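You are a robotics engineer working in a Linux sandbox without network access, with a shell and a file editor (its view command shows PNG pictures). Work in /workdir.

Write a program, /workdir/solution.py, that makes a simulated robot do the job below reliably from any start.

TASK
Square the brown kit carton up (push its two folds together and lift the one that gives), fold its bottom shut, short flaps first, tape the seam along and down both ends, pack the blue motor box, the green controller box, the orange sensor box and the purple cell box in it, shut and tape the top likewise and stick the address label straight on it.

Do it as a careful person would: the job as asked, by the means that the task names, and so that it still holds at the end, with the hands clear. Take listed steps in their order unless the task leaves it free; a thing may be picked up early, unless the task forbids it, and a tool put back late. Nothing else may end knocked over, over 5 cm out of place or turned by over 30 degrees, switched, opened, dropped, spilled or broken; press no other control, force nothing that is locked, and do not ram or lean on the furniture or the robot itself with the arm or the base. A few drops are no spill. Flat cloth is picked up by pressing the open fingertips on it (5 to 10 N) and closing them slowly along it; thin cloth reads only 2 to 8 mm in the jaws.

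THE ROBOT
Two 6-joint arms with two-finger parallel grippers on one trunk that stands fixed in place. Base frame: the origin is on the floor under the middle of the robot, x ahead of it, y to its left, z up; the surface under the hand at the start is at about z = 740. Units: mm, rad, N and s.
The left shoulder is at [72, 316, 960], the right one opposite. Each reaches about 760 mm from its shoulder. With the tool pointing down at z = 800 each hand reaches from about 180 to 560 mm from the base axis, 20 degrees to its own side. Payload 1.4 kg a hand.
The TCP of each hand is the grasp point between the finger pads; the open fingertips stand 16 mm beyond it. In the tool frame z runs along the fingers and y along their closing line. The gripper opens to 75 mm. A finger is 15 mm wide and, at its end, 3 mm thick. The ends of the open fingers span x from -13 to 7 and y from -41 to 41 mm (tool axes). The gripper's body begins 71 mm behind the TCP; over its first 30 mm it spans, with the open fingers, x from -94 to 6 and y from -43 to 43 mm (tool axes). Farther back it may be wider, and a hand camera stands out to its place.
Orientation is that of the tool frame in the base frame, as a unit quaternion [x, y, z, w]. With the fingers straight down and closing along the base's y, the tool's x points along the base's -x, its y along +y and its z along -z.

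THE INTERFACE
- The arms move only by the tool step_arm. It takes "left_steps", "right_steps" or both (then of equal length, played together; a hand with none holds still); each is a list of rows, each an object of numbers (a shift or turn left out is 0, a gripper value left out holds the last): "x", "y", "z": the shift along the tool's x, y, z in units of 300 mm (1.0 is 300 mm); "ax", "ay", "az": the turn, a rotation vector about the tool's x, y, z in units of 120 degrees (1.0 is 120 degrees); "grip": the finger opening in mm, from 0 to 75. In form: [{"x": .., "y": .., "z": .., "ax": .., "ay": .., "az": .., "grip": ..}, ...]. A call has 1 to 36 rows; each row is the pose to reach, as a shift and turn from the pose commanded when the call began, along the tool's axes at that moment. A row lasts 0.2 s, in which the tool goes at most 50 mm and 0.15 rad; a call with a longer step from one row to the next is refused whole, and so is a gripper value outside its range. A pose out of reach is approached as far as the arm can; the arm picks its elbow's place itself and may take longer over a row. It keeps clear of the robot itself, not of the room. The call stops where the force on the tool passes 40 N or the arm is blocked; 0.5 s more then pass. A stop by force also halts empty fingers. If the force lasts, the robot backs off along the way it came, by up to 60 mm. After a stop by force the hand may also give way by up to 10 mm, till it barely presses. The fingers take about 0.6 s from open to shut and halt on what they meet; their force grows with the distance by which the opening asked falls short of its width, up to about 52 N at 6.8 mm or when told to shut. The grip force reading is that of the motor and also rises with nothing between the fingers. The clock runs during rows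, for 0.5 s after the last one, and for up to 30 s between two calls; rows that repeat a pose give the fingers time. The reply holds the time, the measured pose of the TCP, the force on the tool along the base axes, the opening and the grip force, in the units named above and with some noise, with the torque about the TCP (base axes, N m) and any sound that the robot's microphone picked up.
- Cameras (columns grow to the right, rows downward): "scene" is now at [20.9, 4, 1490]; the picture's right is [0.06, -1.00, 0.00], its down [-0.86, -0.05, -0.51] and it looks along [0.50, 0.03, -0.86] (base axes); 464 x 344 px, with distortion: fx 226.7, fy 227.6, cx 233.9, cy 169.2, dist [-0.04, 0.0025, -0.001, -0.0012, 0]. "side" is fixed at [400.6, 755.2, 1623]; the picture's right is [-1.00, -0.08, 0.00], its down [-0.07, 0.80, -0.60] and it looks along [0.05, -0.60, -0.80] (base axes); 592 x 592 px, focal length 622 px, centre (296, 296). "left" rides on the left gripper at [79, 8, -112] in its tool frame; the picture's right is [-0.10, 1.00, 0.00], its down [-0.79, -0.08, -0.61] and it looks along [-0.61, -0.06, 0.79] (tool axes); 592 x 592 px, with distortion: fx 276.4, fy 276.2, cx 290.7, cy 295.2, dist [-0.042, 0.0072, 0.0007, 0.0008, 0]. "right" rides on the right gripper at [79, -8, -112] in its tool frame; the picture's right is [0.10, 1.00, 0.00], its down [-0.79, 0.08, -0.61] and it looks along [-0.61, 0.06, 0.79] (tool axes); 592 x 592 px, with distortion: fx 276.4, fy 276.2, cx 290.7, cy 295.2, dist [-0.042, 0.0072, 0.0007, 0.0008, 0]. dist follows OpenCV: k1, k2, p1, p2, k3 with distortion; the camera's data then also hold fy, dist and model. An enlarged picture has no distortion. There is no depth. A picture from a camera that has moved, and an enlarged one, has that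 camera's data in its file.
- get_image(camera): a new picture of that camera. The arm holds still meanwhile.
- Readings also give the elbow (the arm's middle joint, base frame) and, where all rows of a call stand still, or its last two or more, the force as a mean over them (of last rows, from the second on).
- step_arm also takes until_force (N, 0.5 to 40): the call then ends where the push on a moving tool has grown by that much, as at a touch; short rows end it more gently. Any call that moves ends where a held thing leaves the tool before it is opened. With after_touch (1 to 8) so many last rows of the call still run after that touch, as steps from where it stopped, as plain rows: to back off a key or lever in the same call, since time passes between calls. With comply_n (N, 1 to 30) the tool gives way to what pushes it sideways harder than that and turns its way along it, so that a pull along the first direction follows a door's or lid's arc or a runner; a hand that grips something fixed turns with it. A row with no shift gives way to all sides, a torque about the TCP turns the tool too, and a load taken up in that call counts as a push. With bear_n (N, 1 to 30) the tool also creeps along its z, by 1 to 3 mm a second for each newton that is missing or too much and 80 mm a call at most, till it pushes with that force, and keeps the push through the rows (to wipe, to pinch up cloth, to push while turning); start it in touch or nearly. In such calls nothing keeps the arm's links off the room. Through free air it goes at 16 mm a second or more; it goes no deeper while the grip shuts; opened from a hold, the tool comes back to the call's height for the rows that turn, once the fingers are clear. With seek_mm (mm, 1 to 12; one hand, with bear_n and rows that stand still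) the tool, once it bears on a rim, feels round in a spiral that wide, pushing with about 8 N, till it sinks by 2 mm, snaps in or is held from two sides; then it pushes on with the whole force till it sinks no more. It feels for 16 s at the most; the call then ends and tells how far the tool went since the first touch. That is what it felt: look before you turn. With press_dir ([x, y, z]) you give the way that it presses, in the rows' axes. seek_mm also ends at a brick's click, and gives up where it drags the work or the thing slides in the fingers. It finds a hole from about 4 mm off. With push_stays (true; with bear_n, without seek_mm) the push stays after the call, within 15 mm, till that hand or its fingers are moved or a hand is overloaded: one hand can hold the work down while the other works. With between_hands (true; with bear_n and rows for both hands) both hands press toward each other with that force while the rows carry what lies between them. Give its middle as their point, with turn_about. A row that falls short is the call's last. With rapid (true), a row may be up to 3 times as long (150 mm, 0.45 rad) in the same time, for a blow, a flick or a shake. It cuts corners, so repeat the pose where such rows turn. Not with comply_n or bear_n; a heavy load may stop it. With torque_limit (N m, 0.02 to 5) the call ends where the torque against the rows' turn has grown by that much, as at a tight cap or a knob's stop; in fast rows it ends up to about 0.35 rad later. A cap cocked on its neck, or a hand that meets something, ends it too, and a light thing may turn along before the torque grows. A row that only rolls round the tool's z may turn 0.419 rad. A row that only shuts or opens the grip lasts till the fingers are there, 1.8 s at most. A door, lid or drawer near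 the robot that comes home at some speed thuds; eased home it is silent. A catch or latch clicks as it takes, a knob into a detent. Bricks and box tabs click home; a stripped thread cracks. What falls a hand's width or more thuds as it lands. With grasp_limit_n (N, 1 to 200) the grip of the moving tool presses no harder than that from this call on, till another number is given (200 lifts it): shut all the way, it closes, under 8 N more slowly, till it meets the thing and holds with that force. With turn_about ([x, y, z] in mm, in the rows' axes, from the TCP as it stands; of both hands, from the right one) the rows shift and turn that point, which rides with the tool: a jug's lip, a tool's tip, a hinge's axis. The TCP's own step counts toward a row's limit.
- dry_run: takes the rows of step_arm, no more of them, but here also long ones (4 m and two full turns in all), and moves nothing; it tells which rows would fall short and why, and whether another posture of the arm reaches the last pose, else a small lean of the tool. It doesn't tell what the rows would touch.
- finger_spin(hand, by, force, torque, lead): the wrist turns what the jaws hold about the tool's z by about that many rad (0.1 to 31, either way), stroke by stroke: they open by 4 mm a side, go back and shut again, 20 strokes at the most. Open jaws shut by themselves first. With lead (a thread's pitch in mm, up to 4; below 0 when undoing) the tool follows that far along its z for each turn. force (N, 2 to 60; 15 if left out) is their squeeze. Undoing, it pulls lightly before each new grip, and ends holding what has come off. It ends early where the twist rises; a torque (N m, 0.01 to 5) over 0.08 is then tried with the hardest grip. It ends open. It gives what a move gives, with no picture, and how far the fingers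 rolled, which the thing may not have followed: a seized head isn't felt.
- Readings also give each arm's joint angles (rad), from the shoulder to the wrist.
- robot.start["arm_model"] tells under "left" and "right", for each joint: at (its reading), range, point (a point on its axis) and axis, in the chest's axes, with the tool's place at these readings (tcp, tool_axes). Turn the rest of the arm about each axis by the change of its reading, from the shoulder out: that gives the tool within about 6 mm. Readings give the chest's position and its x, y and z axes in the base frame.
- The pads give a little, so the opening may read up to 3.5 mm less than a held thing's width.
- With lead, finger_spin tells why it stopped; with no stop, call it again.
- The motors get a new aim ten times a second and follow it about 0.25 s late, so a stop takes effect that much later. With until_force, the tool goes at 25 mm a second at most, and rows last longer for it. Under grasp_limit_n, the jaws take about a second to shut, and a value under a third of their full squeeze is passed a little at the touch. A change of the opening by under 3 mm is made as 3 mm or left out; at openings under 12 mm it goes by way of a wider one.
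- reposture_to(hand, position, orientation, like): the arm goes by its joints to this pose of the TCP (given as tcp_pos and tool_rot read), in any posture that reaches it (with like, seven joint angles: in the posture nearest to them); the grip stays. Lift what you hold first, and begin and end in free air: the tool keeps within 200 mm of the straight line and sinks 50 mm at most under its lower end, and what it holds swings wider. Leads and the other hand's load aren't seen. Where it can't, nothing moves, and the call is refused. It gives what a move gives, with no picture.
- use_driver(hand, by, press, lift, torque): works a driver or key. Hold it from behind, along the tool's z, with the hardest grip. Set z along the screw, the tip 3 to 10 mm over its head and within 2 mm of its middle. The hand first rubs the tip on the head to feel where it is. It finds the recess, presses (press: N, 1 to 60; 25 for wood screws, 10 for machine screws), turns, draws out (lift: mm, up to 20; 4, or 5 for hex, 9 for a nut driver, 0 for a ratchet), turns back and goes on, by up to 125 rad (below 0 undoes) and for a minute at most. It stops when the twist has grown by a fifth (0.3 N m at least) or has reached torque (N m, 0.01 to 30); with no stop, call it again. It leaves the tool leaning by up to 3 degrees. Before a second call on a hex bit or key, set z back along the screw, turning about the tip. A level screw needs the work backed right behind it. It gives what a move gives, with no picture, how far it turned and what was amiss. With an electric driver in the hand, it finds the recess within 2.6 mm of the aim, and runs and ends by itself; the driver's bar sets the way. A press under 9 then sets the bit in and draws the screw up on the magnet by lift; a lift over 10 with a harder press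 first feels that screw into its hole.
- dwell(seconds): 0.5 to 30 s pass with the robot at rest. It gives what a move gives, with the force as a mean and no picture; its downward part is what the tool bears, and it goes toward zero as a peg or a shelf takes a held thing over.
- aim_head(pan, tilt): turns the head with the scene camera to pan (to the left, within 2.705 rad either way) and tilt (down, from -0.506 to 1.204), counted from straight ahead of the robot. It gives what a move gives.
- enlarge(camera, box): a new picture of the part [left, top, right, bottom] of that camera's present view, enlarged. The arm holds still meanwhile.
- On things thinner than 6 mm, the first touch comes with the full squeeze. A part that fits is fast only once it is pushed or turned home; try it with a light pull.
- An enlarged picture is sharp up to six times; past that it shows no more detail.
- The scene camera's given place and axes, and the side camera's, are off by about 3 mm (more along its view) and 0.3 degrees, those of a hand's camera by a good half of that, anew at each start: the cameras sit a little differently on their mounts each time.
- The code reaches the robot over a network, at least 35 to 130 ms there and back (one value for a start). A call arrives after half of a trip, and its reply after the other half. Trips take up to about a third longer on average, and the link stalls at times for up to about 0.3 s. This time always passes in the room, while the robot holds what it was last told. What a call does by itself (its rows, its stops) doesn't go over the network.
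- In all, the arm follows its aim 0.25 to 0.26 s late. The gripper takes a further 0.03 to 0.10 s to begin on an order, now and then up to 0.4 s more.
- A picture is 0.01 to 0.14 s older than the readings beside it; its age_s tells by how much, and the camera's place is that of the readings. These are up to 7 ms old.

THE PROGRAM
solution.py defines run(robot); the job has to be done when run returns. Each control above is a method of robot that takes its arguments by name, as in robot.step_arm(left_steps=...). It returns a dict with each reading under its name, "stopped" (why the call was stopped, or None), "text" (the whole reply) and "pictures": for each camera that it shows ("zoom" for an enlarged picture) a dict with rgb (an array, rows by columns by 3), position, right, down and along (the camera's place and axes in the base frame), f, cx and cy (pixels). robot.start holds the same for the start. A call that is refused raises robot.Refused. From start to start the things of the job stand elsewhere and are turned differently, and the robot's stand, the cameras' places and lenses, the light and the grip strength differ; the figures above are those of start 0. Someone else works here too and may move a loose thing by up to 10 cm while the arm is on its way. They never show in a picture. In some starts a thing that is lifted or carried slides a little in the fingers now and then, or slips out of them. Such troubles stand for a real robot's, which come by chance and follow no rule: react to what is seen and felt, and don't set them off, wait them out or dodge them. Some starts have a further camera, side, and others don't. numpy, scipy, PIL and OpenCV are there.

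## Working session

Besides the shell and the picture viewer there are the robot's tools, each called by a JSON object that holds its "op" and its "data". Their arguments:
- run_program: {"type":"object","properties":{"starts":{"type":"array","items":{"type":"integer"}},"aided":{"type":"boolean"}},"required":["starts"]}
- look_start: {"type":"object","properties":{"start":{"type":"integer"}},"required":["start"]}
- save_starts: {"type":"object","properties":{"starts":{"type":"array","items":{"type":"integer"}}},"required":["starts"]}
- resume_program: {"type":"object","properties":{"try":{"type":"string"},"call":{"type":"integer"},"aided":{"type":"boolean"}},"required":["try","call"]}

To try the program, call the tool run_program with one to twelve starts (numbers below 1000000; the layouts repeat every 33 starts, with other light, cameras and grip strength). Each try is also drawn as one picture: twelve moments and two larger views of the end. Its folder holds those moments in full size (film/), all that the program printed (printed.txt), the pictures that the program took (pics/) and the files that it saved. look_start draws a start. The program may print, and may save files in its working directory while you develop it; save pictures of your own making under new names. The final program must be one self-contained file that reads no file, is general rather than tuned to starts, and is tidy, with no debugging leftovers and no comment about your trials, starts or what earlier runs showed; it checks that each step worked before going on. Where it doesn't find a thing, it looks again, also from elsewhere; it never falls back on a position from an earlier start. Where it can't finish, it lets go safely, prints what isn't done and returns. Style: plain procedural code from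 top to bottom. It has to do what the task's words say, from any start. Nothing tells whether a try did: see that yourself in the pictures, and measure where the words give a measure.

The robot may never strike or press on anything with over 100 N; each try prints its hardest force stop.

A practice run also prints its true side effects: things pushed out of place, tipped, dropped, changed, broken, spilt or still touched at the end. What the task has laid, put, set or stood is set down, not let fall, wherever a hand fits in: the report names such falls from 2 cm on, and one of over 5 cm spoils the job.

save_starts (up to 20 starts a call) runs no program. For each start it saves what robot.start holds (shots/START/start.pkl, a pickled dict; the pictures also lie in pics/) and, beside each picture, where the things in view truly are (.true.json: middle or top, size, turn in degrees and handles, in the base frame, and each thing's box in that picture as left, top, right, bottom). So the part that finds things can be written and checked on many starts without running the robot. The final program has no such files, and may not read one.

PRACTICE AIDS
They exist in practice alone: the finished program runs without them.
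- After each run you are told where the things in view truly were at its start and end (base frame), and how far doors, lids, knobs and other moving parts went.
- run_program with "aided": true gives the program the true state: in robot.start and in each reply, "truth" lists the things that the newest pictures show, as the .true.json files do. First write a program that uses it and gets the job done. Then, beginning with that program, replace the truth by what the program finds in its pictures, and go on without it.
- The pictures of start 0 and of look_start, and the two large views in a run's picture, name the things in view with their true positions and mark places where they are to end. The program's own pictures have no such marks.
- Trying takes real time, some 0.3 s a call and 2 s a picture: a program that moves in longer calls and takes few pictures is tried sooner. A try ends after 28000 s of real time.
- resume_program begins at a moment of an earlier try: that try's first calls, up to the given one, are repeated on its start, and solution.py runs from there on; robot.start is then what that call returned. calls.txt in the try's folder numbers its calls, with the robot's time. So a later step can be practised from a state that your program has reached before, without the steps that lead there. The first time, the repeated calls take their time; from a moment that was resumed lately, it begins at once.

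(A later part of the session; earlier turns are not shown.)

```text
truly, at the end (base frame, mm): brown kit carton middle [401.0, 98.0, 792.0], turned 22.0 degrees; blue motor box middle [387.0, 61.0, 760.0], turned 111.0 degrees; brown kit carton inside top [431.0, 27.0, 748.0], turned 22.0 degrees; green controller box middle [401.0, -4.0, 758.0], turned 109.0 degrees; orange sensor box middle [464.0, 84.0, 759.0], turned 110.0 degrees; purple cell box middle [489.0, 31.0, 758.0], turned 112.0 degrees; address label middle [454.0, -9.0, 845.0], turned -69.0 degrees; order board middle [382.0, 446.0, 744.0], turned -175.0 degrees; label feeder middle [435.0, -455.0, 777.0], turned -71.0 degrees; red tape gun middle [406.0, -286.0, 769.0], turned -5.0 degrees
truly, parts that move: brown kit carton right bottom flap turns from 90 (shut) to 0 (open) degrees: -0 at the start, -0 to 152 on the way, 89.7 at the end; brown kit carton back bottom flap turns from 90 (shut) to 0 (open) degrees: 0 at the start, 0 to 90.4 on the way, 90 at the end; brown kit carton right wall turns from 90 (shut) to 0 (open) degrees: 2 at the start, 2 to 135 on the way, 87.9 at the end; brown kit carton back wall turns from 90 (shut) to 0 (open) degrees: 178 at the start, 45 to 178 on the way, 92.1 at the end; brown kit carton right top flap turns from 90 (shut) to 0 (open) degrees: -0 at the start, -0 to 152.2 on the way, 93.9 at the end; brown kit carton back top flap turns from 90 (shut) to 0 (open) degrees: 0 at the start, -0.5 to 90.6 on the way, 90.4 at the end; brown kit carton left top flap turns from 90 (shut) to 0 (open) degrees: 0 at the start, 0 to 155.6 on the way, 94 at the end; brown kit carton left wall turns from 90 (shut) to 0 (open) degrees: 2 at the start, 2 to 135 on the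 way, 87.9 at the end

start 235: the program ran to its end; ended at 703 s after 431 calls; force stops 0; side effects: orange sensor box was let fall 3 cm into its place; picture: runs/093_start235/film.png
truly, at the start (base frame, mm): brown kit carton middle [506.0, 72.0, 742.0], turned -85.0 degrees; blue motor box middle [574.0, 316.0, 762.0], turned -153.0 degrees; brown kit carton inside top [462.0, 68.0, 818.0], turned -85.0 degrees; green controller box middle [482.0, 278.0, 759.0], turned -160.0 degrees; orange sensor box middle [530.0, 415.0, 760.0], turned -162.0 degrees; purple cell box middle [438.0, 376.0, 759.0], turned -151.0 degrees; address label middle [581.0, -391.0, 815.0], turned -87.0 degrees; brown kit carton back bottom flap middle [432.0, -86.0, 751.0], turned to 0.0 degrees (shut 90.0, open 0.0); brown kit carton right bottom flap middle [439.0, -120.0, 744.0], turned to -0.0 degrees (shut 90.0, open 0.0); brown kit carton front bottom flap middle [418.0, 63.0, 742.0], turned to 0.0 degrees (shut 90.0, open 0.0); brown kit carton left bottom flap middle [418.0, 99.0, 748.0], turned to 0.0 degrees (shut 90.0, open 0.0); brown kit carton back wall middle [521.0, -77.0, 751.0], turned to 178.0 degrees (shut 90.0, open 0.0); brown kit carton left wall middle [503.0, 107.0, 748.0], turned to 2.0 degrees (shut 90.0, open 0.0); brown kit carton back top flap middle [609.0, -69.0, 751.0], turned to 0.0 degrees (shut 90.0, open 0.0); order board middle [505.0, 349.0, 744.0], turned -156.0 degrees; brown kit carton front top flap middle [595.0, 80.0, 742.0], turned to 0.0 degrees (shut 90.0, open 0.0)
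truly, at the end (base frame, mm): brown kit carton middle [415.0, -76.0, 792.0], turned 179.0 degrees; blue motor box middle [480.0, -46.0, 761.0], turned 97.0 degrees; brown kit carton inside top [416.0, 0.0, 748.0], turned 179.0 degrees; green controller box middle [457.0, 11.0, 758.0], turned -91.0 degrees; orange sensor box middle [384.0, -50.0, 759.0], turned 89.0 degrees; purple cell box middle [437.0, 376.0, 759.0], turned -153.0 degrees; address label middle [581.0, -391.0, 815.0], turned -87.0 degrees; red tape gun middle [386.0, -459.0, 769.0], turned 71.0 degrees; order board middle [505.0, 349.0, 744.0], turned -156.0 degrees
truly, parts that move: brown kit carton back bottom flap turns from 90 (shut) to 0 (open) degrees: 0 at the start, 0 to 90.5 on the way, 90.3 at the end; brown kit carton right bottom flap turns from 90 (shut) to 0 (open) degrees: -0 at the start, -0 to 159.4 on the way, 90 at the end; brown kit carton front bottom flap turns from 90 (shut) to 0 (open) degrees: 0 at the start, -0.1 to 90.5 on the way, 90.3 at the end; brown kit carton left bottom flap turns from 90 (shut) to 0 (open) degrees: 0 at the start, 0 to 155.7 on the way, 90 at the end; brown kit carton back wall turns from 90 (shut) to 0 (open) degrees: 178 at the start, 45 to 178 on the way, 92.5 at the end; brown kit carton left wall turns from 90 (shut) to 0 (open) degrees: 2 at the start, 2 to 135 on the way, 87.5 at the end; brown kit carton back top flap turns from 90 (shut) to 0 (open) degrees: 0 at the start, -1.7 to 3.7 on the way, 1.2 at the end; brown kit carton front top flap turns from 90 (shut) to 0 (open) degrees: 0 at the start, 0 to 2.9 on the way, 0.5 at the end

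start 236: the program ran to its end; ended at 48 s after 40 calls; force stops 0; side effects: none; picture: runs/093_start236/film.png
truly, at the start (base frame, mm): brown kit carton middle [395.0, -30.0, 742.0], turned -92.0 degrees; blue motor box middle [240.0, 245.0, 762.0], turned 82.0 degrees; brown kit carton inside top [351.0, -29.0, 818.0], turned -92.0 degrees; green controller box middle [263.0, 343.0, 759.0], turned 75.0 degrees; orange sensor box middle [346.0, 224.0, 760.0], turned 73.0 degrees; purple cell box middle [368.0, 322.0, 759.0], turned 84.0 degrees; address label middle [440.0, -536.0, 815.0], turned -88.0 degrees; brown kit carton back bottom flap middle [302.0, -178.0, 751.0], turned to 0.0 degrees (shut 90.0, open 0.0); brown kit carton back wall middle [391.0, -180.0, 751.0], turned to 178.0 degrees (shut 90.0, open 0.0); brown kit carton front bottom flap middle [306.0, -28.0, 742.0], turned to 0.0 degrees (shut 90.0, open 0.0); brown kit carton left bottom flap middle [311.0, 7.0, 748.0], turned to 0.0 degrees (shut 90.0, open 0.0); order board middle [307.0, 283.0, 744.0], turned 79.0 degrees; brown kit carton left wall middle [396.0, 5.0, 748.0], turned to 2.0 degrees (shut 90.0, open 0.0); brown kit carton back top flap middle [479.0, -183.0, 751.0], turned to 0.0 degrees (shut 90.0, open 0.0); brown kit carton right top flap middle [474.0, -218.0, 744.0], turned to -0.0 degrees (shut 90.0, open 0.0); brown kit carton front top flap middle [484.0, -33.0, 742.0], turned to 0.0 degrees (shut 90.0, open 0.0)
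truly, at the end (base frame, mm): brown kit carton middle [395.0, -30.0, 742.0], turned -92.0 degrees; blue motor box middle [240.0, 245.0, 762.0], turned 82.0 degrees; brown kit carton inside top [351.0, -29.0, 818.0], turned -92.0 degrees; green controller box middle [263.0, 343.0, 759.0], turned 75.0 degrees; orange sensor box middle [346.0, 224.0, 760.0], turned 73.0 degrees; purple cell box middle [368.0, 322.0, 759.0], turned 84.0 degrees; address label middle [440.0, -536.0, 815.0], turned -88.0 degrees; red tape gun middle [372.0, -389.0, 769.0], turned -2.0 degrees; label feeder middle [466.0, -535.0, 777.0], turned -88.0 degrees; order board middle [307.0, 283.0, 744.0], turned 79.0 degrees; brown kit carton right bottom flap middle [305.0, -213.0, 744.0], turned to -0.0 degrees (shut 90.0, open 0.0); brown kit carton back bottom flap middle [302.0, -178.0, 751.0], turned to 0.0 degrees (shut 90.0, open 0.0); brown kit carton right wall middle [390.0, -216.0, 744.0], turned to 2.0 degrees (shut 90.0, open 0.0); brown kit carton back wall middle [391.0, -180.0, 751.0], turned to 178.0 degrees (shut 90.0, open 0.0)
truly, parts that move: brown kit carton back bottom flap turns from 90 (shut) to 0 (open) degrees: 0 at the start, 0 to 0 on the way, 0 at the end; brown kit carton back wall turns from 90 (shut) to 0 (open) degrees: 178 at the start, 178 to 178 on the way, 178 at the end; brown kit carton front bottom flap turns from 90 (shut) to 0 (open) degrees: 0 at the start, 0 to 0 on the way, 0 at the end; brown kit carton left bottom flap turns from 90 (shut) to 0 (open) degrees: 0 at the start, 0 to 0 on the way, 0 at the end; brown kit carton left wall turns from 90 (shut) to 0 (open) degrees: 2 at the start, 2 to 2 on the way, 2 at the end; brown kit carton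 back top flap turns from 90 (shut) to 0 (open) degrees: 0 at the start, 0 to 0 on the way, 0 at the end; brown kit carton right top flap turns from 90 (shut) to 0 (open) degrees: -0 at the start, -0 to -0 on the way, -0 at the end; brown kit carton front top flap turns from 90 (shut) to 0 (open) degrees: 0 at the start, 0 to 0 on the way, 0 at the end

start 238: the program ran to its end; ended at 755 s after 464 calls; force stops 0; side effects: none; picture: runs/093_start238/film.png
truly, at the start (base frame, mm): brown kit carton middle [472.0, 32.0, 742.0], turned -97.0 degrees; blue motor box middle [495.0, 370.0, 762.0], turned -169.0 degrees; brown kit carton inside top [428.0, 37.0, 818.0], turned -97.0 degrees; green controller box middle [396.0, 360.0, 759.0], turned -176.0 degrees; orange sensor box middle [481.0, 477.0, 760.0], turned -178.0 degrees; purple cell box middle [382.0, 466.0, 759.0], turned -167.0 degrees; address label middle [482.0, -470.0, 815.0], turned -71.0 degrees; label feeder middle [506.0, -461.0, 777.0], turned -71.0 degrees; red tape gun middle [458.0, -295.0, 769.0], turned -2.0 degrees; order board middle [438.0, 421.0, 744.0], turned -172.0 degrees; brown kit carton right bottom flap middle [365.0, -141.0, 744.0], turned to -0.0 degrees (shut 90.0, open 0.0); brown kit carton right wall middle [449.0, -152.0, 744.0], turned to 2.0 degrees (shut 90.0, open 0.0); brown kit carton back bottom flap middle [366.0, -106.0, 751.0], turned to 0.0 degrees (shut 90.0, open 0.0); brown kit carton back wall middle [454.0, -117.0, 751.0], turned to 178.0 degrees (shut 90.0, open 0.0); brown kit carton back top flap middle [542.0, -128.0, 751.0], turned to 0.0 degrees (shut 90.0, open 0.0)
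truly, at the end (base frame, mm): brown kit carton middle [402.0, 105.0, 792.0], turned 24.0 degrees; blue motor box middle [389.0, 67.0, 760.0], turned 113.0 degrees; green controller box middle [405.0, 2.0, 758.0], turned 110.0 degrees; orange sensor box middle [464.0, 96.0, 759.0], turned 112.0 degrees; purple cell box middle [491.0, 39.0, 758.0], turned 114.0 degrees; address label middle [449.0, -1.0, 845.0], turned -68.0 degrees; order board middle [438.0, 421.0, 744.0], turned -172.0 degrees; label feeder middle [506.0, -461.0, 777.0], turned -71.0 degrees; red tape gun middle [453.0, -292.0, 769.0], turned -2.0 degrees
truly, parts that move: brown kit carton right bottom flap turns from 90 (shut) to 0 (open) degrees: -0 at the start, -0 to 156.5 on the way, 89.7 at the end; brown kit carton right wall turns from 90 (shut) to 0 (open) degrees: 2 at the start, 2 to 135 on the way, 87.4 at the end; brown kit carton back bottom flap turns from 90 (shut) to 0 (open) degrees: 0 at the start, -1.4 to 90.4 on the way, 90 at the end; brown kit carton back wall turns from 90 (shut) to 0 (open) degrees: 178 at the start, 45 to 178 on the way, 92.6 at the end; brown kit carton back top flap turns from 90 (shut) to 0 (open) degrees: 0 at the start, -2.3 to 90.4 on the way, 90.3 at the end; brown kit carton left bottom flap turns from 90 (shut) to 0 (open) degrees: 0 at the start, 0 to 157.5 on the way, 89.7 at the end; brown kit carton left wall turns from 90 (shut) to 0 (open) degrees: 2 at the start, 2 to 135 on the way, 87.4 at the end; brown kit carton front bottom flap turns from 90 (shut) to 0 (open) degrees: 0 at the start, -1.4 to 90.5 on the way, 90 at the end

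start 239: the program ran to its end; ended at 863 s after 544 calls; force stops 0; side effects: none; picture: runs/093_start239/film.png
truly, at the start (base frame, mm): brown kit carton middle [411.0, 68.0, 742.0], turned -81.0 degrees; blue motor box middle [507.0, 341.0, 762.0], turned -151.0 degrees; brown kit carton inside top [367.0, 61.0, 818.0], turned -81.0 degrees; green controller box middle [416.0, 300.0, 759.0], turned -158.0 degrees; orange sensor box middle [460.0, 438.0, 760.0], turned -160.0 degrees; purple cell box middle [369.0, 397.0, 759.0], turned -149.0 degrees; address label middle [513.0, -403.0, 815.0], turned -87.0 degrees; label feeder middle [539.0, -402.0, 777.0], turned -87.0 degrees; red tape gun middle [520.0, -251.0, 769.0], turned 1.0 degrees; brown kit carton right bottom flap middle [357.0, -128.0, 744.0], turned to -0.0 degrees (shut 90.0, open 0.0); order board middle [437.0, 372.0, 744.0], turned -154.0 degrees; brown kit carton back bottom flap middle [347.0, -94.0, 751.0], turned to 0.0 degrees (shut 90.0, open 0.0); brown kit carton right wall middle [441.0, -115.0, 744.0], turned to 2.0 degrees (shut 90.0, open 0.0); brown kit carton back wall middle [435.0, -80.0, 751.0], turned to 178.0 degrees (shut 90.0, open 0.0); brown kit carton back top flap middle [523.0, -66.0, 751.0], turned to 0.0 degrees (shut 90.0, open 0.0)
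truly, at the end (base frame, mm): brown kit carton middle [467.0, -43.0, 792.0], turned -155.0 degrees; blue motor box middle [481.0, -5.0, 761.0], turned -66.0 degrees; green controller box middle [463.0, 57.0, 758.0], turned 112.0 degrees; orange sensor box middle [406.0, -31.0, 759.0], turned 112.0 degrees; purple cell box middle [379.0, 20.0, 758.0], turned -65.0 degrees; address label middle [444.0, -5.0, 845.0], turned -66.0 degrees; order board middle [437.0, 372.0, 744.0], turned -154.0 degrees; label feeder middle [538.0, -402.0, 777.0], turned -87.0 degrees
truly, parts that move: brown kit carton right bottom flap turns from 90 (shut) to 0 (open) degrees: -0 at the start, -0 to 158.2 on the way, 89.7 at the end; brown kit carton back bottom flap turns from 90 (shut) to 0 (open) degrees: 0 at the start, 0 to 90.5 on the way, 90 at the end; brown kit carton right wall turns from 90 (shut) to 0 (open) degrees: 2 at the start, 2 to 135 on the way, 87.4 at the end; brown kit carton back wall turns from 90 (shut) to 0 (open) degrees: 178 at the start, 45 to 178 on the way, 92.6 at the end; brown kit carton back top flap turns from 90 (shut) to 0 (open) degrees: 0 at the start, -0.3 to 90.4 on the way, 90.3 at the end; brown kit carton left top flap turns from 90 (shut) to 0 (open) degrees: 0 at the start, 0 to 146 on the way, 90 at the end; brown kit carton left wall turns from 90 (shut) to 0 (open) degrees: 2 at the start, 2 to 135 on the way, 87.4 at the end; brown kit carton front top flap turns from 90 (shut) to 0 (open) degrees: 0 at the start, -0.7 to 90.3 on the way, 90.3 at the end

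start 240: the program ran to its end; ended at 861 s after 537 calls; force stops 0; side effects: none; picture: runs/093_start240/film.png
truly, at the start (base frame, mm): brown kit carton middle [464.0, -26.0, 742.0], turned -92.0 degrees; blue motor box middle [439.0, 160.0, 762.0], turned 100.0 degrees; brown kit carton inside top [419.0, -24.0, 818.0], turned -92.0 degrees; green controller box middle [429.0, 260.0, 759.0], turned 93.0 degrees; orange sensor box middle [546.0, 174.0, 760.0], turned 91.0 degrees; purple cell box middle [535.0, 273.0, 759.0], turned 102.0 degrees; address label middle [476.0, -513.0, 815.0], turned -82.0 degrees; brown kit carton back bottom flap middle [370.0, -173.0, 751.0], turned to 0.0 degrees (shut 90.0, open 0.0); brown kit carton front bottom flap middle [375.0, -23.0, 742.0], turned to 0.0 degrees (shut 90.0, open 0.0); brown kit carton left bottom flap middle [380.0, 12.0, 748.0], turned to 0.0 degrees (shut 90.0, open 0.0); brown kit carton right bottom flap middle [373.0, -208.0, 744.0], turned to -0.0 degrees (shut 90.0, open 0.0); brown kit carton back wall middle [459.0, -176.0, 751.0], turned to 178.0 degrees (shut 90.0, open 0.0); brown kit carton left wall middle [465.0, 9.0, 748.0], turned to 2.0 degrees (shut 90.0, open 0.0); brown kit carton right wall middle [458.0, -211.0, 744.0], turned to 2.0 degrees (shut 90.0, open 0.0); brown kit carton back top flap middle [548.0, -179.0, 751.0], turned to 0.0 degrees (shut 90.0, open 0.0); brown kit carton front top flap middle [553.0, -29.0, 742.0], turned to 0.0 degrees (shut 90.0, open 0.0)
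truly, at the end (base frame, mm): brown kit carton middle [377.0, 27.0, 792.0], turned 20.0 degrees; blue motor box middle [364.0, -10.0, 760.0], turned -74.0 degrees; brown kit carton inside top [403.0, -45.0, 748.0], turned 20.0 degrees; green controller box middle [372.0, -76.0, 758.0], turned -80.0 degrees; orange sensor box middle [446.0, 20.0, 759.0], turned -80.0 degrees; purple cell box middle [463.0, -41.0, 758.0], turned -71.0 degrees; address label middle [476.0, -513.0, 815.0], turned -82.0 degrees; label feeder middle [502.0, -510.0, 777.0], turned -82.0 degrees; red tape gun middle [506.0, -360.0, 769.0], turned 1.0 degrees
truly, parts that move: brown kit carton back bottom flap turns from 90 (shut) to 0 (open) degrees: 0 at the start, -1.2 to 90.5 on the way, 90 at the end; brown kit carton front bottom flap turns from 90 (shut) to 0 (open) degrees: 0 at the start, -1.3 to 90.5 on the way, 90 at the end; brown kit carton left bottom flap turns from 90 (shut) to 0 (open) degrees: 0 at the start, 0 to 160.7 on the way, 89.7 at the end; brown kit carton right bottom flap turns from 90 (shut) to 0 (open) degrees: -0 at the start, -0 to 160.1 on the way, 89.7 at the end; brown kit carton back wall turns from 90 (shut) to 0 (open) degrees: 178 at the start, 45 to 178 on the way, 92.6 at the end; brown kit carton left wall turns from 90 (shut) to 0 (open) degrees: 2 at the start, 2 to 135 on the way, 87.4 at the end; brown kit carton right wall turns from 90 (shut) to 0 (open) degrees: 2 at the start, 2 to 135 on the way, 87.4 at the end; brown kit carton back top flap turns from 90 (shut) to 0 (open) degrees: 0 at the start, -0.1 to 90.4 on the way, 90.3 at the end

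start 241: the program ran to its end; ended at 221 s after 180 calls; force stops 1, the hardest at 40 N; side effects: none; picture: runs/093_start241/film.png
truly, at the start (base frame, mm): brown kit carton middle [335.0, 61.0, 742.0], turned -103.0 degrees; blue motor box middle [249.0, 274.0, 762.0], turned 93.0 degrees; brown kit carton inside top [291.0, 71.0, 818.0], turned -103.0 degrees; green controller box middle [252.0, 374.0, 759.0], turned 86.0 degrees; orange sensor box middle [357.0, 274.0, 760.0], turned 84.0 degrees; purple cell box middle [359.0, 374.0, 759.0], turned 95.0 degrees; address label middle [460.0, -459.0, 815.0], turned -88.0 degrees; brown kit carton back wall middle [302.0, -85.0, 751.0], turned to 178.0 degrees (shut 90.0, open 0.0); brown kit carton back bottom flap middle [215.0, -66.0, 751.0], turned to 0.0 degrees (shut 90.0, open 0.0); brown kit carton front bottom flap middle [248.0, 81.0, 742.0], turned to 0.0 degrees (shut 90.0, open 0.0); order board middle [307.0, 324.0, 744.0], turned 90.0 degrees; brown kit carton left wall middle [342.0, 95.0, 748.0], turned to 2.0 degrees (shut 90.0, open 0.0); brown kit carton left bottom flap middle [260.0, 114.0, 748.0], turned to 0.0 degrees (shut 90.0, open 0.0); brown kit carton back top flap middle [388.0, -105.0, 751.0], turned to 0.0 degrees (shut 90.0, open 0.0); brown kit carton front top flap middle [421.0, 42.0, 742.0], turned to 0.0 degrees (shut 90.0, open 0.0); brown kit carton left top flap middle [425.0, 77.0, 748.0], turned to 0.0 degrees (shut 90.0, open 0.0)
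truly, at the end (base frame, mm): brown kit carton middle [322.0, 27.0, 742.0], turned -100.0 degrees; blue motor box middle [249.0, 274.0, 762.0], turned 93.0 degrees; brown kit carton inside top [278.0, 34.0, 818.0], turned -100.0 degrees; green controller box middle [252.0, 374.0, 759.0], turned 86.0 degrees; orange sensor box middle [357.0, 274.0, 760.0], turned 84.0 degrees; purple cell box middle [359.0, 374.0, 759.0], turned 95.0 degrees; address label middle [460.0, -459.0, 815.0], turned -88.0 degrees; red tape gun middle [235.0, -536.0, 769.0], turned 49.0 degrees; order board middle [307.0, 324.0, 744.0], turned 90.0 degrees; label feeder middle [486.0, -458.0, 777.0], turned -88.0 degrees; brown kit carton right bottom flap middle [208.0, -142.0, 744.0], turned to -0.0 degrees (shut 90.0, open 0.0); brown kit carton right wall middle [292.0, -156.0, 744.0], turned to 2.0 degrees (shut 90.0, open 0.0); brown kit carton right top flap middle [375.0, -170.0, 744.0], turned to -0.0 degrees (shut 90.0, open 0.0)
truly, parts that move: brown kit carton back wall turns from 90 (shut) to 0 (open) degrees: 178 at the start, 178 to 178 on the way, 178 at the end; brown kit carton back bottom flap turns from 90 (shut) to 0 (open) degrees: 0 at the start, 0 to 0 on the way, 0 at the end; brown kit carton front bottom flap turns from 90 (shut) to 0 (open) degrees: 0 at the start, 0 to 0 on the way, 0 at the end; brown kit carton left wall turns from 90 (shut) to 0 (open) degrees: 2 at the start, 2 to 2 on the way, 2 at the end; brown kit carton left bottom flap turns from 90 (shut) to 0 (open) degrees: 0 at the start, 0 to 0 on the way, 0 at the end; brown kit carton back top flap turns from 90 (shut) to 0 (open) degrees: 0 at the start, 0 to 0 on the way, 0 at the end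; brown kit carton front top flap turns from 90 (shut) to 0 (open) degrees: 0 at the start, 0 to 0 on the way, 0 at the end; brown kit carton left top flap turns from 90 (shut) to 0 (open) degrees: 0 at the start, 0 to 0 on the way, 0 at the end

start 242: the program ran to its end; ended at 249 s after 168 calls; force stops 0; side effects: none; picture: runs/093_start242/film.png
truly, at the start (base frame, mm): brown kit carton middle [468.0, 58.0, 742.0], turned -101.0 degrees; blue motor box middle [394.0, 388.0, 762.0], turned 57.0 degrees; brown kit carton inside top [424.0, 67.0, 818.0], turned -101.0 degrees; green controller box middle [455.0, 467.0, 759.0], turned 50.0 degrees; orange sensor box middle [481.0, 324.0, 760.0], turned 48.0 degrees; purple cell box middle [541.0, 404.0, 759.0], turned 59.0 degrees; address label middle [618.0, -387.0, 815.0], turned -93.0 degrees; brown kit carton back bottom flap middle [351.0, -71.0, 751.0], turned to 0.0 degrees (shut 90.0, open 0.0); brown kit carton right bottom flap middle [348.0, -106.0, 744.0], turned to -0.0 degrees (shut 90.0, open 0.0); brown kit carton front bottom flap middle [381.0, 76.0, 742.0], turned to 0.0 degrees (shut 90.0, open 0.0); brown kit carton back wall middle [438.0, -89.0, 751.0], turned to 178.0 degrees (shut 90.0, open 0.0); brown kit carton right wall middle [431.0, -123.0, 744.0], turned to 2.0 degrees (shut 90.0, open 0.0); brown kit carton left bottom flap middle [391.0, 110.0, 748.0], turned to 0.0 degrees (shut 90.0, open 0.0); brown kit carton left wall middle [475.0, 93.0, 748.0], turned to 2.0 degrees (shut 90.0, open 0.0); brown kit carton back top flap middle [525.0, -106.0, 751.0], turned to 0.0 degrees (shut 90.0, open 0.0); brown kit carton right top flap middle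 [515.0, -140.0, 744.0], turned to -0.0 degrees (shut 90.0, open 0.0)
truly, at the end (base frame, mm): brown kit carton middle [454.0, -219.0, 742.0], turned 5.0 degrees; blue motor box middle [394.0, 388.0, 762.0], turned 57.0 degrees; brown kit carton inside top [458.0, -263.0, 818.0], turned 5.0 degrees; green controller box middle [455.0, 467.0, 759.0], turned 50.0 degrees; orange sensor box middle [481.0, 324.0, 760.0], turned 48.0 degrees; purple cell box middle [541.0, 404.0, 759.0], turned 59.0 degrees; address label middle [618.0, -387.0, 815.0], turned -93.0 degrees; red tape gun middle [386.0, -461.0, 769.0], turned 72.0 degrees; brown kit carton left bottom flap middle [388.0, -270.0, 817.0], turned to 93.6 degrees (shut 90.0, open 0.0); brown kit carton left wall middle [346.0, -229.0, 819.0], turned to 87.4 degrees (shut 90.0, open 0.0); brown kit carton back bottom flap middle [468.0, -305.0, 883.0], turned to 19.2 degrees (shut 90.0, open 0.0); order board middle [470.0, 394.0, 744.0], turned 54.0 degrees; brown kit carton back wall middle [460.0, -218.0, 895.0], turned to 92.6 degrees (shut 90.0, open 0.0); brown kit carton front bottom flap middle [461.0, -297.0, 768.0], turned to 43.6 degrees (shut 90.0, open 0.0); brown kit carton left top flap middle [338.0, -145.0, 819.0], turned to 1.2 degrees (shut 90.0, open 0.0)
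truly, parts that move: brown kit carton back bottom flap turns from 90 (shut) to 0 (open) degrees: 0 at the start, 0 to 43.3 on the way, 19.2 at the end; brown kit carton right bottom flap turns from 90 (shut) to 0 (open) degrees: -0 at the start, -0 to 153.1 on the way, 91.5 at the end; brown kit carton front bottom flap turns from 90 (shut) to 0 (open) degrees: 0 at the start, -0.3 to 90.5 on the way, 43.6 at the end; brown kit carton back wall turns from 90 (shut) to 0 (open) degrees: 178 at the start, 45 to 178 on the way, 92.6 at the end; brown kit carton right wall turns from 90 (shut) to 0 (open) degrees: 2 at the start, 2 to 135 on the way, 87.4 at the end; brown kit carton left bottom flap turns from 90 (shut) to 0 (open) degrees: 0 at the start, 0 to 156.5 on the way, 93.6 at the end; brown kit carton left wall turns from 90 (shut) to 0 (open) degrees: 2 at the start, 2 to 135 on the way, 87.4 at the end; brown kit carton back top flap turns from 90 (shut) to 0 (open) degrees: 0 at the start, -3.9 to 1.1 on the way, -0.7 at the end

start 243: the program ran to its end; ended at 705 s after 460 calls; force stops 0; side effects: none; picture: runs/093_start243/film.png
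truly, at the start (base frame, mm): brown kit carton middle [479.0, 34.0, 742.0], turned -90.0 degrees; blue motor box middle [431.0, 501.0, 762.0], turned -42.0 degrees; brown kit carton inside top [435.0, 34.0, 818.0], turned -90.0 degrees; green controller box middle [499.0, 429.0, 759.0], turned -49.0 degrees; orange sensor box middle [354.0, 425.0, 760.0], turned -51.0 degrees; purple cell box middle [424.0, 353.0, 759.0], turned -40.0 degrees; address label middle [529.0, -450.0, 815.0], turned -90.0 degrees; brown kit carton back bottom flap middle [390.0, -116.0, 751.0], turned to 0.0 degrees (shut 90.0, open 0.0); brown kit carton front bottom flap middle [390.0, 34.0, 742.0], turned to 0.0 degrees (shut 90.0, open 0.0); brown kit carton left bottom flap middle [394.0, 69.0, 748.0], turned to 0.0 degrees (shut 90.0, open 0.0); brown kit carton back wall middle [479.0, -116.0, 751.0], turned to 178.0 degrees (shut 90.0, open 0.0); order board middle [425.0, 425.0, 744.0], turned -45.0 degrees; brown kit carton left wall middle [479.0, 69.0, 748.0], turned to 2.0 degrees (shut 90.0, open 0.0); brown kit carton back top flap middle [568.0, -116.0, 751.0], turned to 0.0 degrees (shut 90.0, open 0.0); brown kit carton front top flap middle [568.0, 34.0, 742.0], turned to 0.0 degrees (shut 90.0, open 0.0); brown kit carton left top flap middle [564.0, 69.0, 748.0], turned to 0.0 degrees (shut 90.0, open 0.0)
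truly, at the end (base frame, mm): brown kit carton middle [379.0, 89.0, 792.0], turned 20.0 degrees; blue motor box middle [367.0, 55.0, 760.0], turned 109.0 degrees; green controller box middle [373.0, -9.0, 758.0], turned 109.0 degrees; purple cell box middle [461.0, 19.0, 758.0], turned 111.0 degrees; address label middle [414.0, -16.0, 845.0], turned -71.0 degrees; order board middle [425.0, 425.0, 744.0], turned -45.0 degrees; label feeder middle [555.0, -450.0, 777.0], turned -90.0 degrees; red tape gun middle [476.0, -295.0, 769.0], turned 0.0 degrees
truly, parts that move: brown kit carton back bottom flap turns from 90 (shut) to 0 (open) degrees: 0 at the start, 0 to 90.5 on the way, 90 at the end; brown kit carton front bottom flap turns from 90 (shut) to 0 (open) degrees: 0 at the start, 0 to 90.7 on the way, 90 at the end; brown kit carton left bottom flap turns from 90 (shut) to 0 (open) degrees: 0 at the start, 0 to 161.1 on the way, 89.7 at the end; brown kit carton back wall turns from 90 (shut) to 0 (open) degrees: 178 at the start, 45 to 178 on the way, 92.6 at the end; brown kit carton left wall turns from 90 (shut) to 0 (open) degrees: 2 at the start, 2 to 135 on the way, 87.4 at the end; brown kit carton back top flap turns from 90 (shut) to 0 (open) degrees: 0 at the start, -4.9 to 90.4 on the way, 90.3 at the end; brown kit carton front top flap turns from 90 (shut) to 0 (open) degrees: 0 at the start, 0 to 90.4 on the way, 90.3 at the end; brown kit carton left top flap turns from 90 (shut) to 0 (open) degrees: 0 at the start, 0 to 155.8 on the way, 94.3 at the end
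```

```bash
cd /workdir; for s in 231 232 233 234 235 236 238 239 240 241 242 243; do echo "== $s"; grep -E "I have to stop|packed, taped|stays where" -A3 runs/093_start$s/out.txt | cut -c1-330; done; cat src/dev.py
```

```text
== 231
I have to stop: I can't take the tape gun. Not done: fold and tape its bottom; stand it upright; pack the four boxes; fold and tape its top; put the tape gun back; stick the label on.
Traceback (most recent call last):
  File "solution.py", line 2207, in work
    step(); mark(f'step{k}')
== 232
The carton is packed, taped and labelled.
== 233
I have to stop: I can't find the label. Not done: stick the label on.
Traceback (most recent call last):
  File "solution.py", line 2207, in work
    step(); mark(f'step{k}')
== 234
The carton is packed, taped and labelled.
== 235
I have to stop: the left hand can't reach [399.  -3. 833.]. Not done: pack the four boxes; fold and tape its top; put the tape gun back; stick the label on.
Traceback (most recent call last):
  File "solution.py", line 2207, in work
    step(); mark(f'step{k}')
== 236
I have to stop: I can't find the label. Not done: find the things and make room; square the carton up; stand it bottom up; fold and tape its bottom; stand it upright; pack the four boxes; fold and tape its top; put the tape gun back; stick the label on.
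Traceback (most recent call last):
  File "solution.py", line 2207, in work
    step(); mark(f'step{k}')
== 238
The carton is packed, taped and labelled.
== 239
The carton is packed, taped and labelled.
== 240
I have to stop: I can't slide the carton to where I can work on it. Not done: stick the label on.
Traceback (most recent call last):
  File "solution.py", line 2207, in work
    step(); mark(f'step{k}')
== 241
I have to stop: the carton doesn't stay square. Not done: square the carton up; stand it bottom up; fold and tape its bottom; stand it upright; pack the four boxes; fold and tape its top; put the tape gun back; stick the label on.
Traceback (most recent call last):
  File "solution.py", line 2207, in work
    step(); mark(f'step{k}')
== 242
I have to stop: I can't find the carton. Not done: fold and tape its bottom; stand it upright; pack the four boxes; fold and tape its top; put the tape gun back; stick the label on.
Traceback (most recent call last):
  File "solution.py", line 2207, in work
    step(); mark(f'step{k}')
== 243
The carton is packed, taped and labelled.


# ---------------------------------------------------------------- development only
import pickle, os, json, copy, time
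np.set_printoptions(precision=1, suppress=True, linewidth=170)
_call = call
_print = print


def print(*a, **k):
    with open("out.txt", "a") as f:
        _print(*a, **k, file=f)


DEV = {"n": 0, "t0": time.time()}


def call(name, **args):
    r = _call(name, **args)
    DEV["n"] += 1
    DEV["truth"] = r.get("truth", DEV.get("truth"))
    with open("log.txt", "a") as f:
        a = {k: (len(v) if k.endswith("steps") else v) for k, v in args.items()}
        keep = [l for l in r["text"].split("\n") if not l.startswith(("chest", "head", "left_elbow", "right_elbow"))]
        f.write(f"#{DEV['n']} {name} {a} real {time.time()-DEV['t0']:.1f} stopped={r.get('stopped')} | " + " | ".join(keep) + "\n")
    return r


_move = move


def move(*a, **k):
    out = _move(*a, **k)
    with open("rec.jsonl", "a") as f:
        r = S["reply"]
        f.write(json.dumps({"n": DEV["n"], "t": r["t"], "stop": out, "truth": r.get("truth"), **{h: {"aim": S["aim"][h].tolist(), "T": where(h).tolist(), "F": r[h + "_wrist_force"], "M": r[h + "_torque"], "w": width(h)} for h in HANDS}}) + "\n")
    return out


CASTS = {198: ((170.6, 185.1, 171.6), (157.1, 168.7, 159.2), (183.4, 202.4, 198.1)), 199: ((201, 205.2, 198.1), (174.3, 193.2, 191.9), (157.7, 175.8, 172.3)),
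         204: ((132.2, 148.7, 145.3), (136.9, 152.4, 151.5), (140.4, 158.8, 157.1)), 207: ((195.5, 211.5, 211.4), (169.8, 181.5, 180.9), (162.6, 180.5, 177.7)),
         215: ((166.3, 180.7, 179.3), (167.4, 187.5, 185.4), (158.1, 171.2, 167.9)), 216: ((183.1, 192.2, 186.6), (170.2, 174.6, 165.3), (186, 191.9, 185.2)),
         218: ((158.1, 170.9, 167.2), (186.2, 205.1, 203.8), (159, 179.8, 180.6)), 220: ((186.1, 203.1, 205.6), (186.8, 184.8, 176.3), (160.2, 174.8, 177)),
         225: ((149.1, 170.4, 178.7), (166.9, 185.3, 188.1), (146, 167.4, 173.3)), 226: ((157.4, 180.7, 182.9), (156.8, 173.1, 175.9), (127.8, 155.4, 166.8)),
         230: ((202.7, 215.3, 210.5), (202.4, 224.6, 227.4), (192.8, 210.1, 209.6))}


def mark(name):
    """Saves the program's state so that a try can be resumed here."""
    print(f"== mark {name} call {DEV['n']} t {S['reply']['t']}")
    st = {k: v for k, v in S.items() if k not in ("robot", "reply")}
    st["lens"] = {c: dict({k: v for k, v in p.items() if k not in ("brown", "light")}, rgb=np.zeros(p["rgb"].shape, np.uint8)) for c, p in st.get("lens", {}).items()}
    pickle.dump((DEV["n"], st), open(f"mark_{name}.pkl", "wb"))


def restore(robot, blob):
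    import base64, zlib
    n, st = pickle.loads(zlib.decompress(base64.b64decode(blob)))
    S.update(st)
    S.setdefault("places", {}); S.setdefault("load", {}); S.setdefault("held", {}); S.setdefault("things", {"table": [(pose([600, 0, TABLE - 50]), vec(450, 900, 50))]})
    S["things"]["stand"] = STAND; S.setdefault("heard", ""); S.setdefault("taken at", {}); S.setdefault("stopped", set())
    S["robot"] = robot
    S["reply"] = robot.start
    DEV["n"] = n
    S.setdefault("gain", {c: TABLE_COLOUR / vec(*v) for c, v in zip(("scene", "left", "right"), CASTS.get(start_no(), [TABLE_COLOUR] * 3))})


def show(tag="", hands=HANDS):
    for h in hands:
        T, A = where(h), S["aim"][h]
        print(f"[{DEV['n']}] {tag} {h[0]} tip {at(T,TIP)} off {at(T,TIP)-at(A,TIP)} roff {np.degrees(rotvec(T[:3,:3]@A[:3,:3].T))} F {force(h)} w {width(h)} m {motor_joints(h,A)[1]:.2f}", (S["reply"]["stopped"] or "")[:70])


def snap(name, camera="side", centre=None, span=None):
    """Debug picture: the whole view, or an enlargement round a point (span in mm)."""
    from PIL import Image
    if centre is None:
        r = call("get_image", camera=camera)
        p = r["pictures"][camera]
    else:
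        c = S.setdefault("devcams", {}).get(camera)
        if c is None or camera in HANDS:
            c = call("get_image", camera=camera)["pictures"][camera]
            c = S["devcams"][camera] = dict({k: v for k, v in c.items() if k != "rgb"}, shape=c["rgb"].shape)
        d = np.asarray(centre, float) - c["position"]
        z = d @ c["along"]
        u, v, half = c["cx"] + c["f"] * (d @ c["right"]) / z, c["cy"] + c["f"] * (d @ c["down"]) / z, c["f"] * span / z / 2
        H, W = c["shape"][:2]
        hv = half * H / W
        r = call("enlarge", camera=camera, box=[int(max(0, u - half)), int(max(0, v - hv)), int(min(W, u + half)), int(min(H, v + hv))])
        p = r["pictures"]["zoom"]
    Image.fromarray(np.asarray(p["rgb"], np.uint8)).save(f"s{DEV['n']:04d}_{name}.png")
    return p


def truth(name=None):
    T = {t["name"].replace("brown kit ", ""): t for t in DEV.get("truth") or []}
    return T if name is None else T.get(name)


def tell(tag=""):
    T = truth()
    out = []
    for n, t in T.items():
        if "now" in t:
            if abs(t["now"]) > 0.95: out.append(f"{''.join(w[0] for w in n.split()[1:])}={t['now']:.1f}")
    c = T.get("carton")
    print(f"[{DEV['n']}] {tag} carton", c and (c["centre"], c["yaw"], c["tilt"]), " ".join(sorted(out)))


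def note(name, thing):
    pickle.dump((thing, {k: v for k, v in S.items() if k != "robot"}, DEV.get("truth")), open(f"n{DEV['n']:04d}_{name}.pkl", "wb"))


def start_no():
    return int(os.getcwd().split("start")[-1].split("_")[0])


def true_carton():
    """(stance, numbers, flaps) from the truth of the panels in view."""
    from scipy.optimize import least_squares
    T = truth(); obs = {}; flaps = dict(S.get("flaps", {})); ang = None
    for n, t in T.items():
        w = n.split()
        if n == "carton": obs["front"] = t["centre"]
        elif w[0] == "carton" and w[-1] == "wall": obs[w[1]] = t["centre"]; ang = t["now"] if w[1] != "back" else 180 - t["now"]
        elif w[0] == "carton" and w[-1] == "flap":
            k = (w[1], -1 if w[2] == "bottom" else 1); obs[k] = t["centre"]; flaps[k] = t["now"]
    if len(obs) < 3: return None
    c = np.mean(list(obs.values()), 0); best = None
    for st in STANCES:
        for yaw in (-90, 90):
            def f(x):
                B = tube(st, x, flaps)
                return np.concatenate([B[k][0][:3, 3] - v for k, v in obs.items()] + [[0 if ang is None else 3 * (x[3] - ang)]])
            r = least_squares(f, [c[0], c[1], yaw, ang or 90], max_nfev=12)
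            if best is None or r.cost < best[0]: best = (r.cost, st, r.x, yaw)
    return best[1], best[2], flaps, math.sqrt(2 * best[0] / len(obs))


def report(stance, x, share):
    t = true_carton() if DEV.get("truth") else None
    print(f"[{DEV['n']}] SEEN {stance} {x} share {share:.2f}", f"TRUE {t[0]} {t[1]} rms {t[3]:.1f} err {x - t[1]}" if t else "")


def report_thing(name, T):
    t = next((t for n, t in truth().items() if n.startswith({"gun": "red tape", "label": "address"}.get(name, name))), None)
    x = table_numbers(T @ pose([-141.5, 50.5, 0]) if name == "gun" else T)
    print(f"[{DEV['n']}] SEEN {name} {x}", t and (t["centre"], t["yaw"], t["tilt"]))


def film(name, centre=(430, 0, 860), span=560):
    if DEV.get("film"):
        snap(name, "side" if "side" in DEV.setdefault("cams", list(S["robot"].start["pictures"]) + ["side"] * (start_no() == 45)) else "scene", vec(*centre), span); tell(name)


def trace():
    import traceback
    print(traceback.format_exc()[-900:])
```

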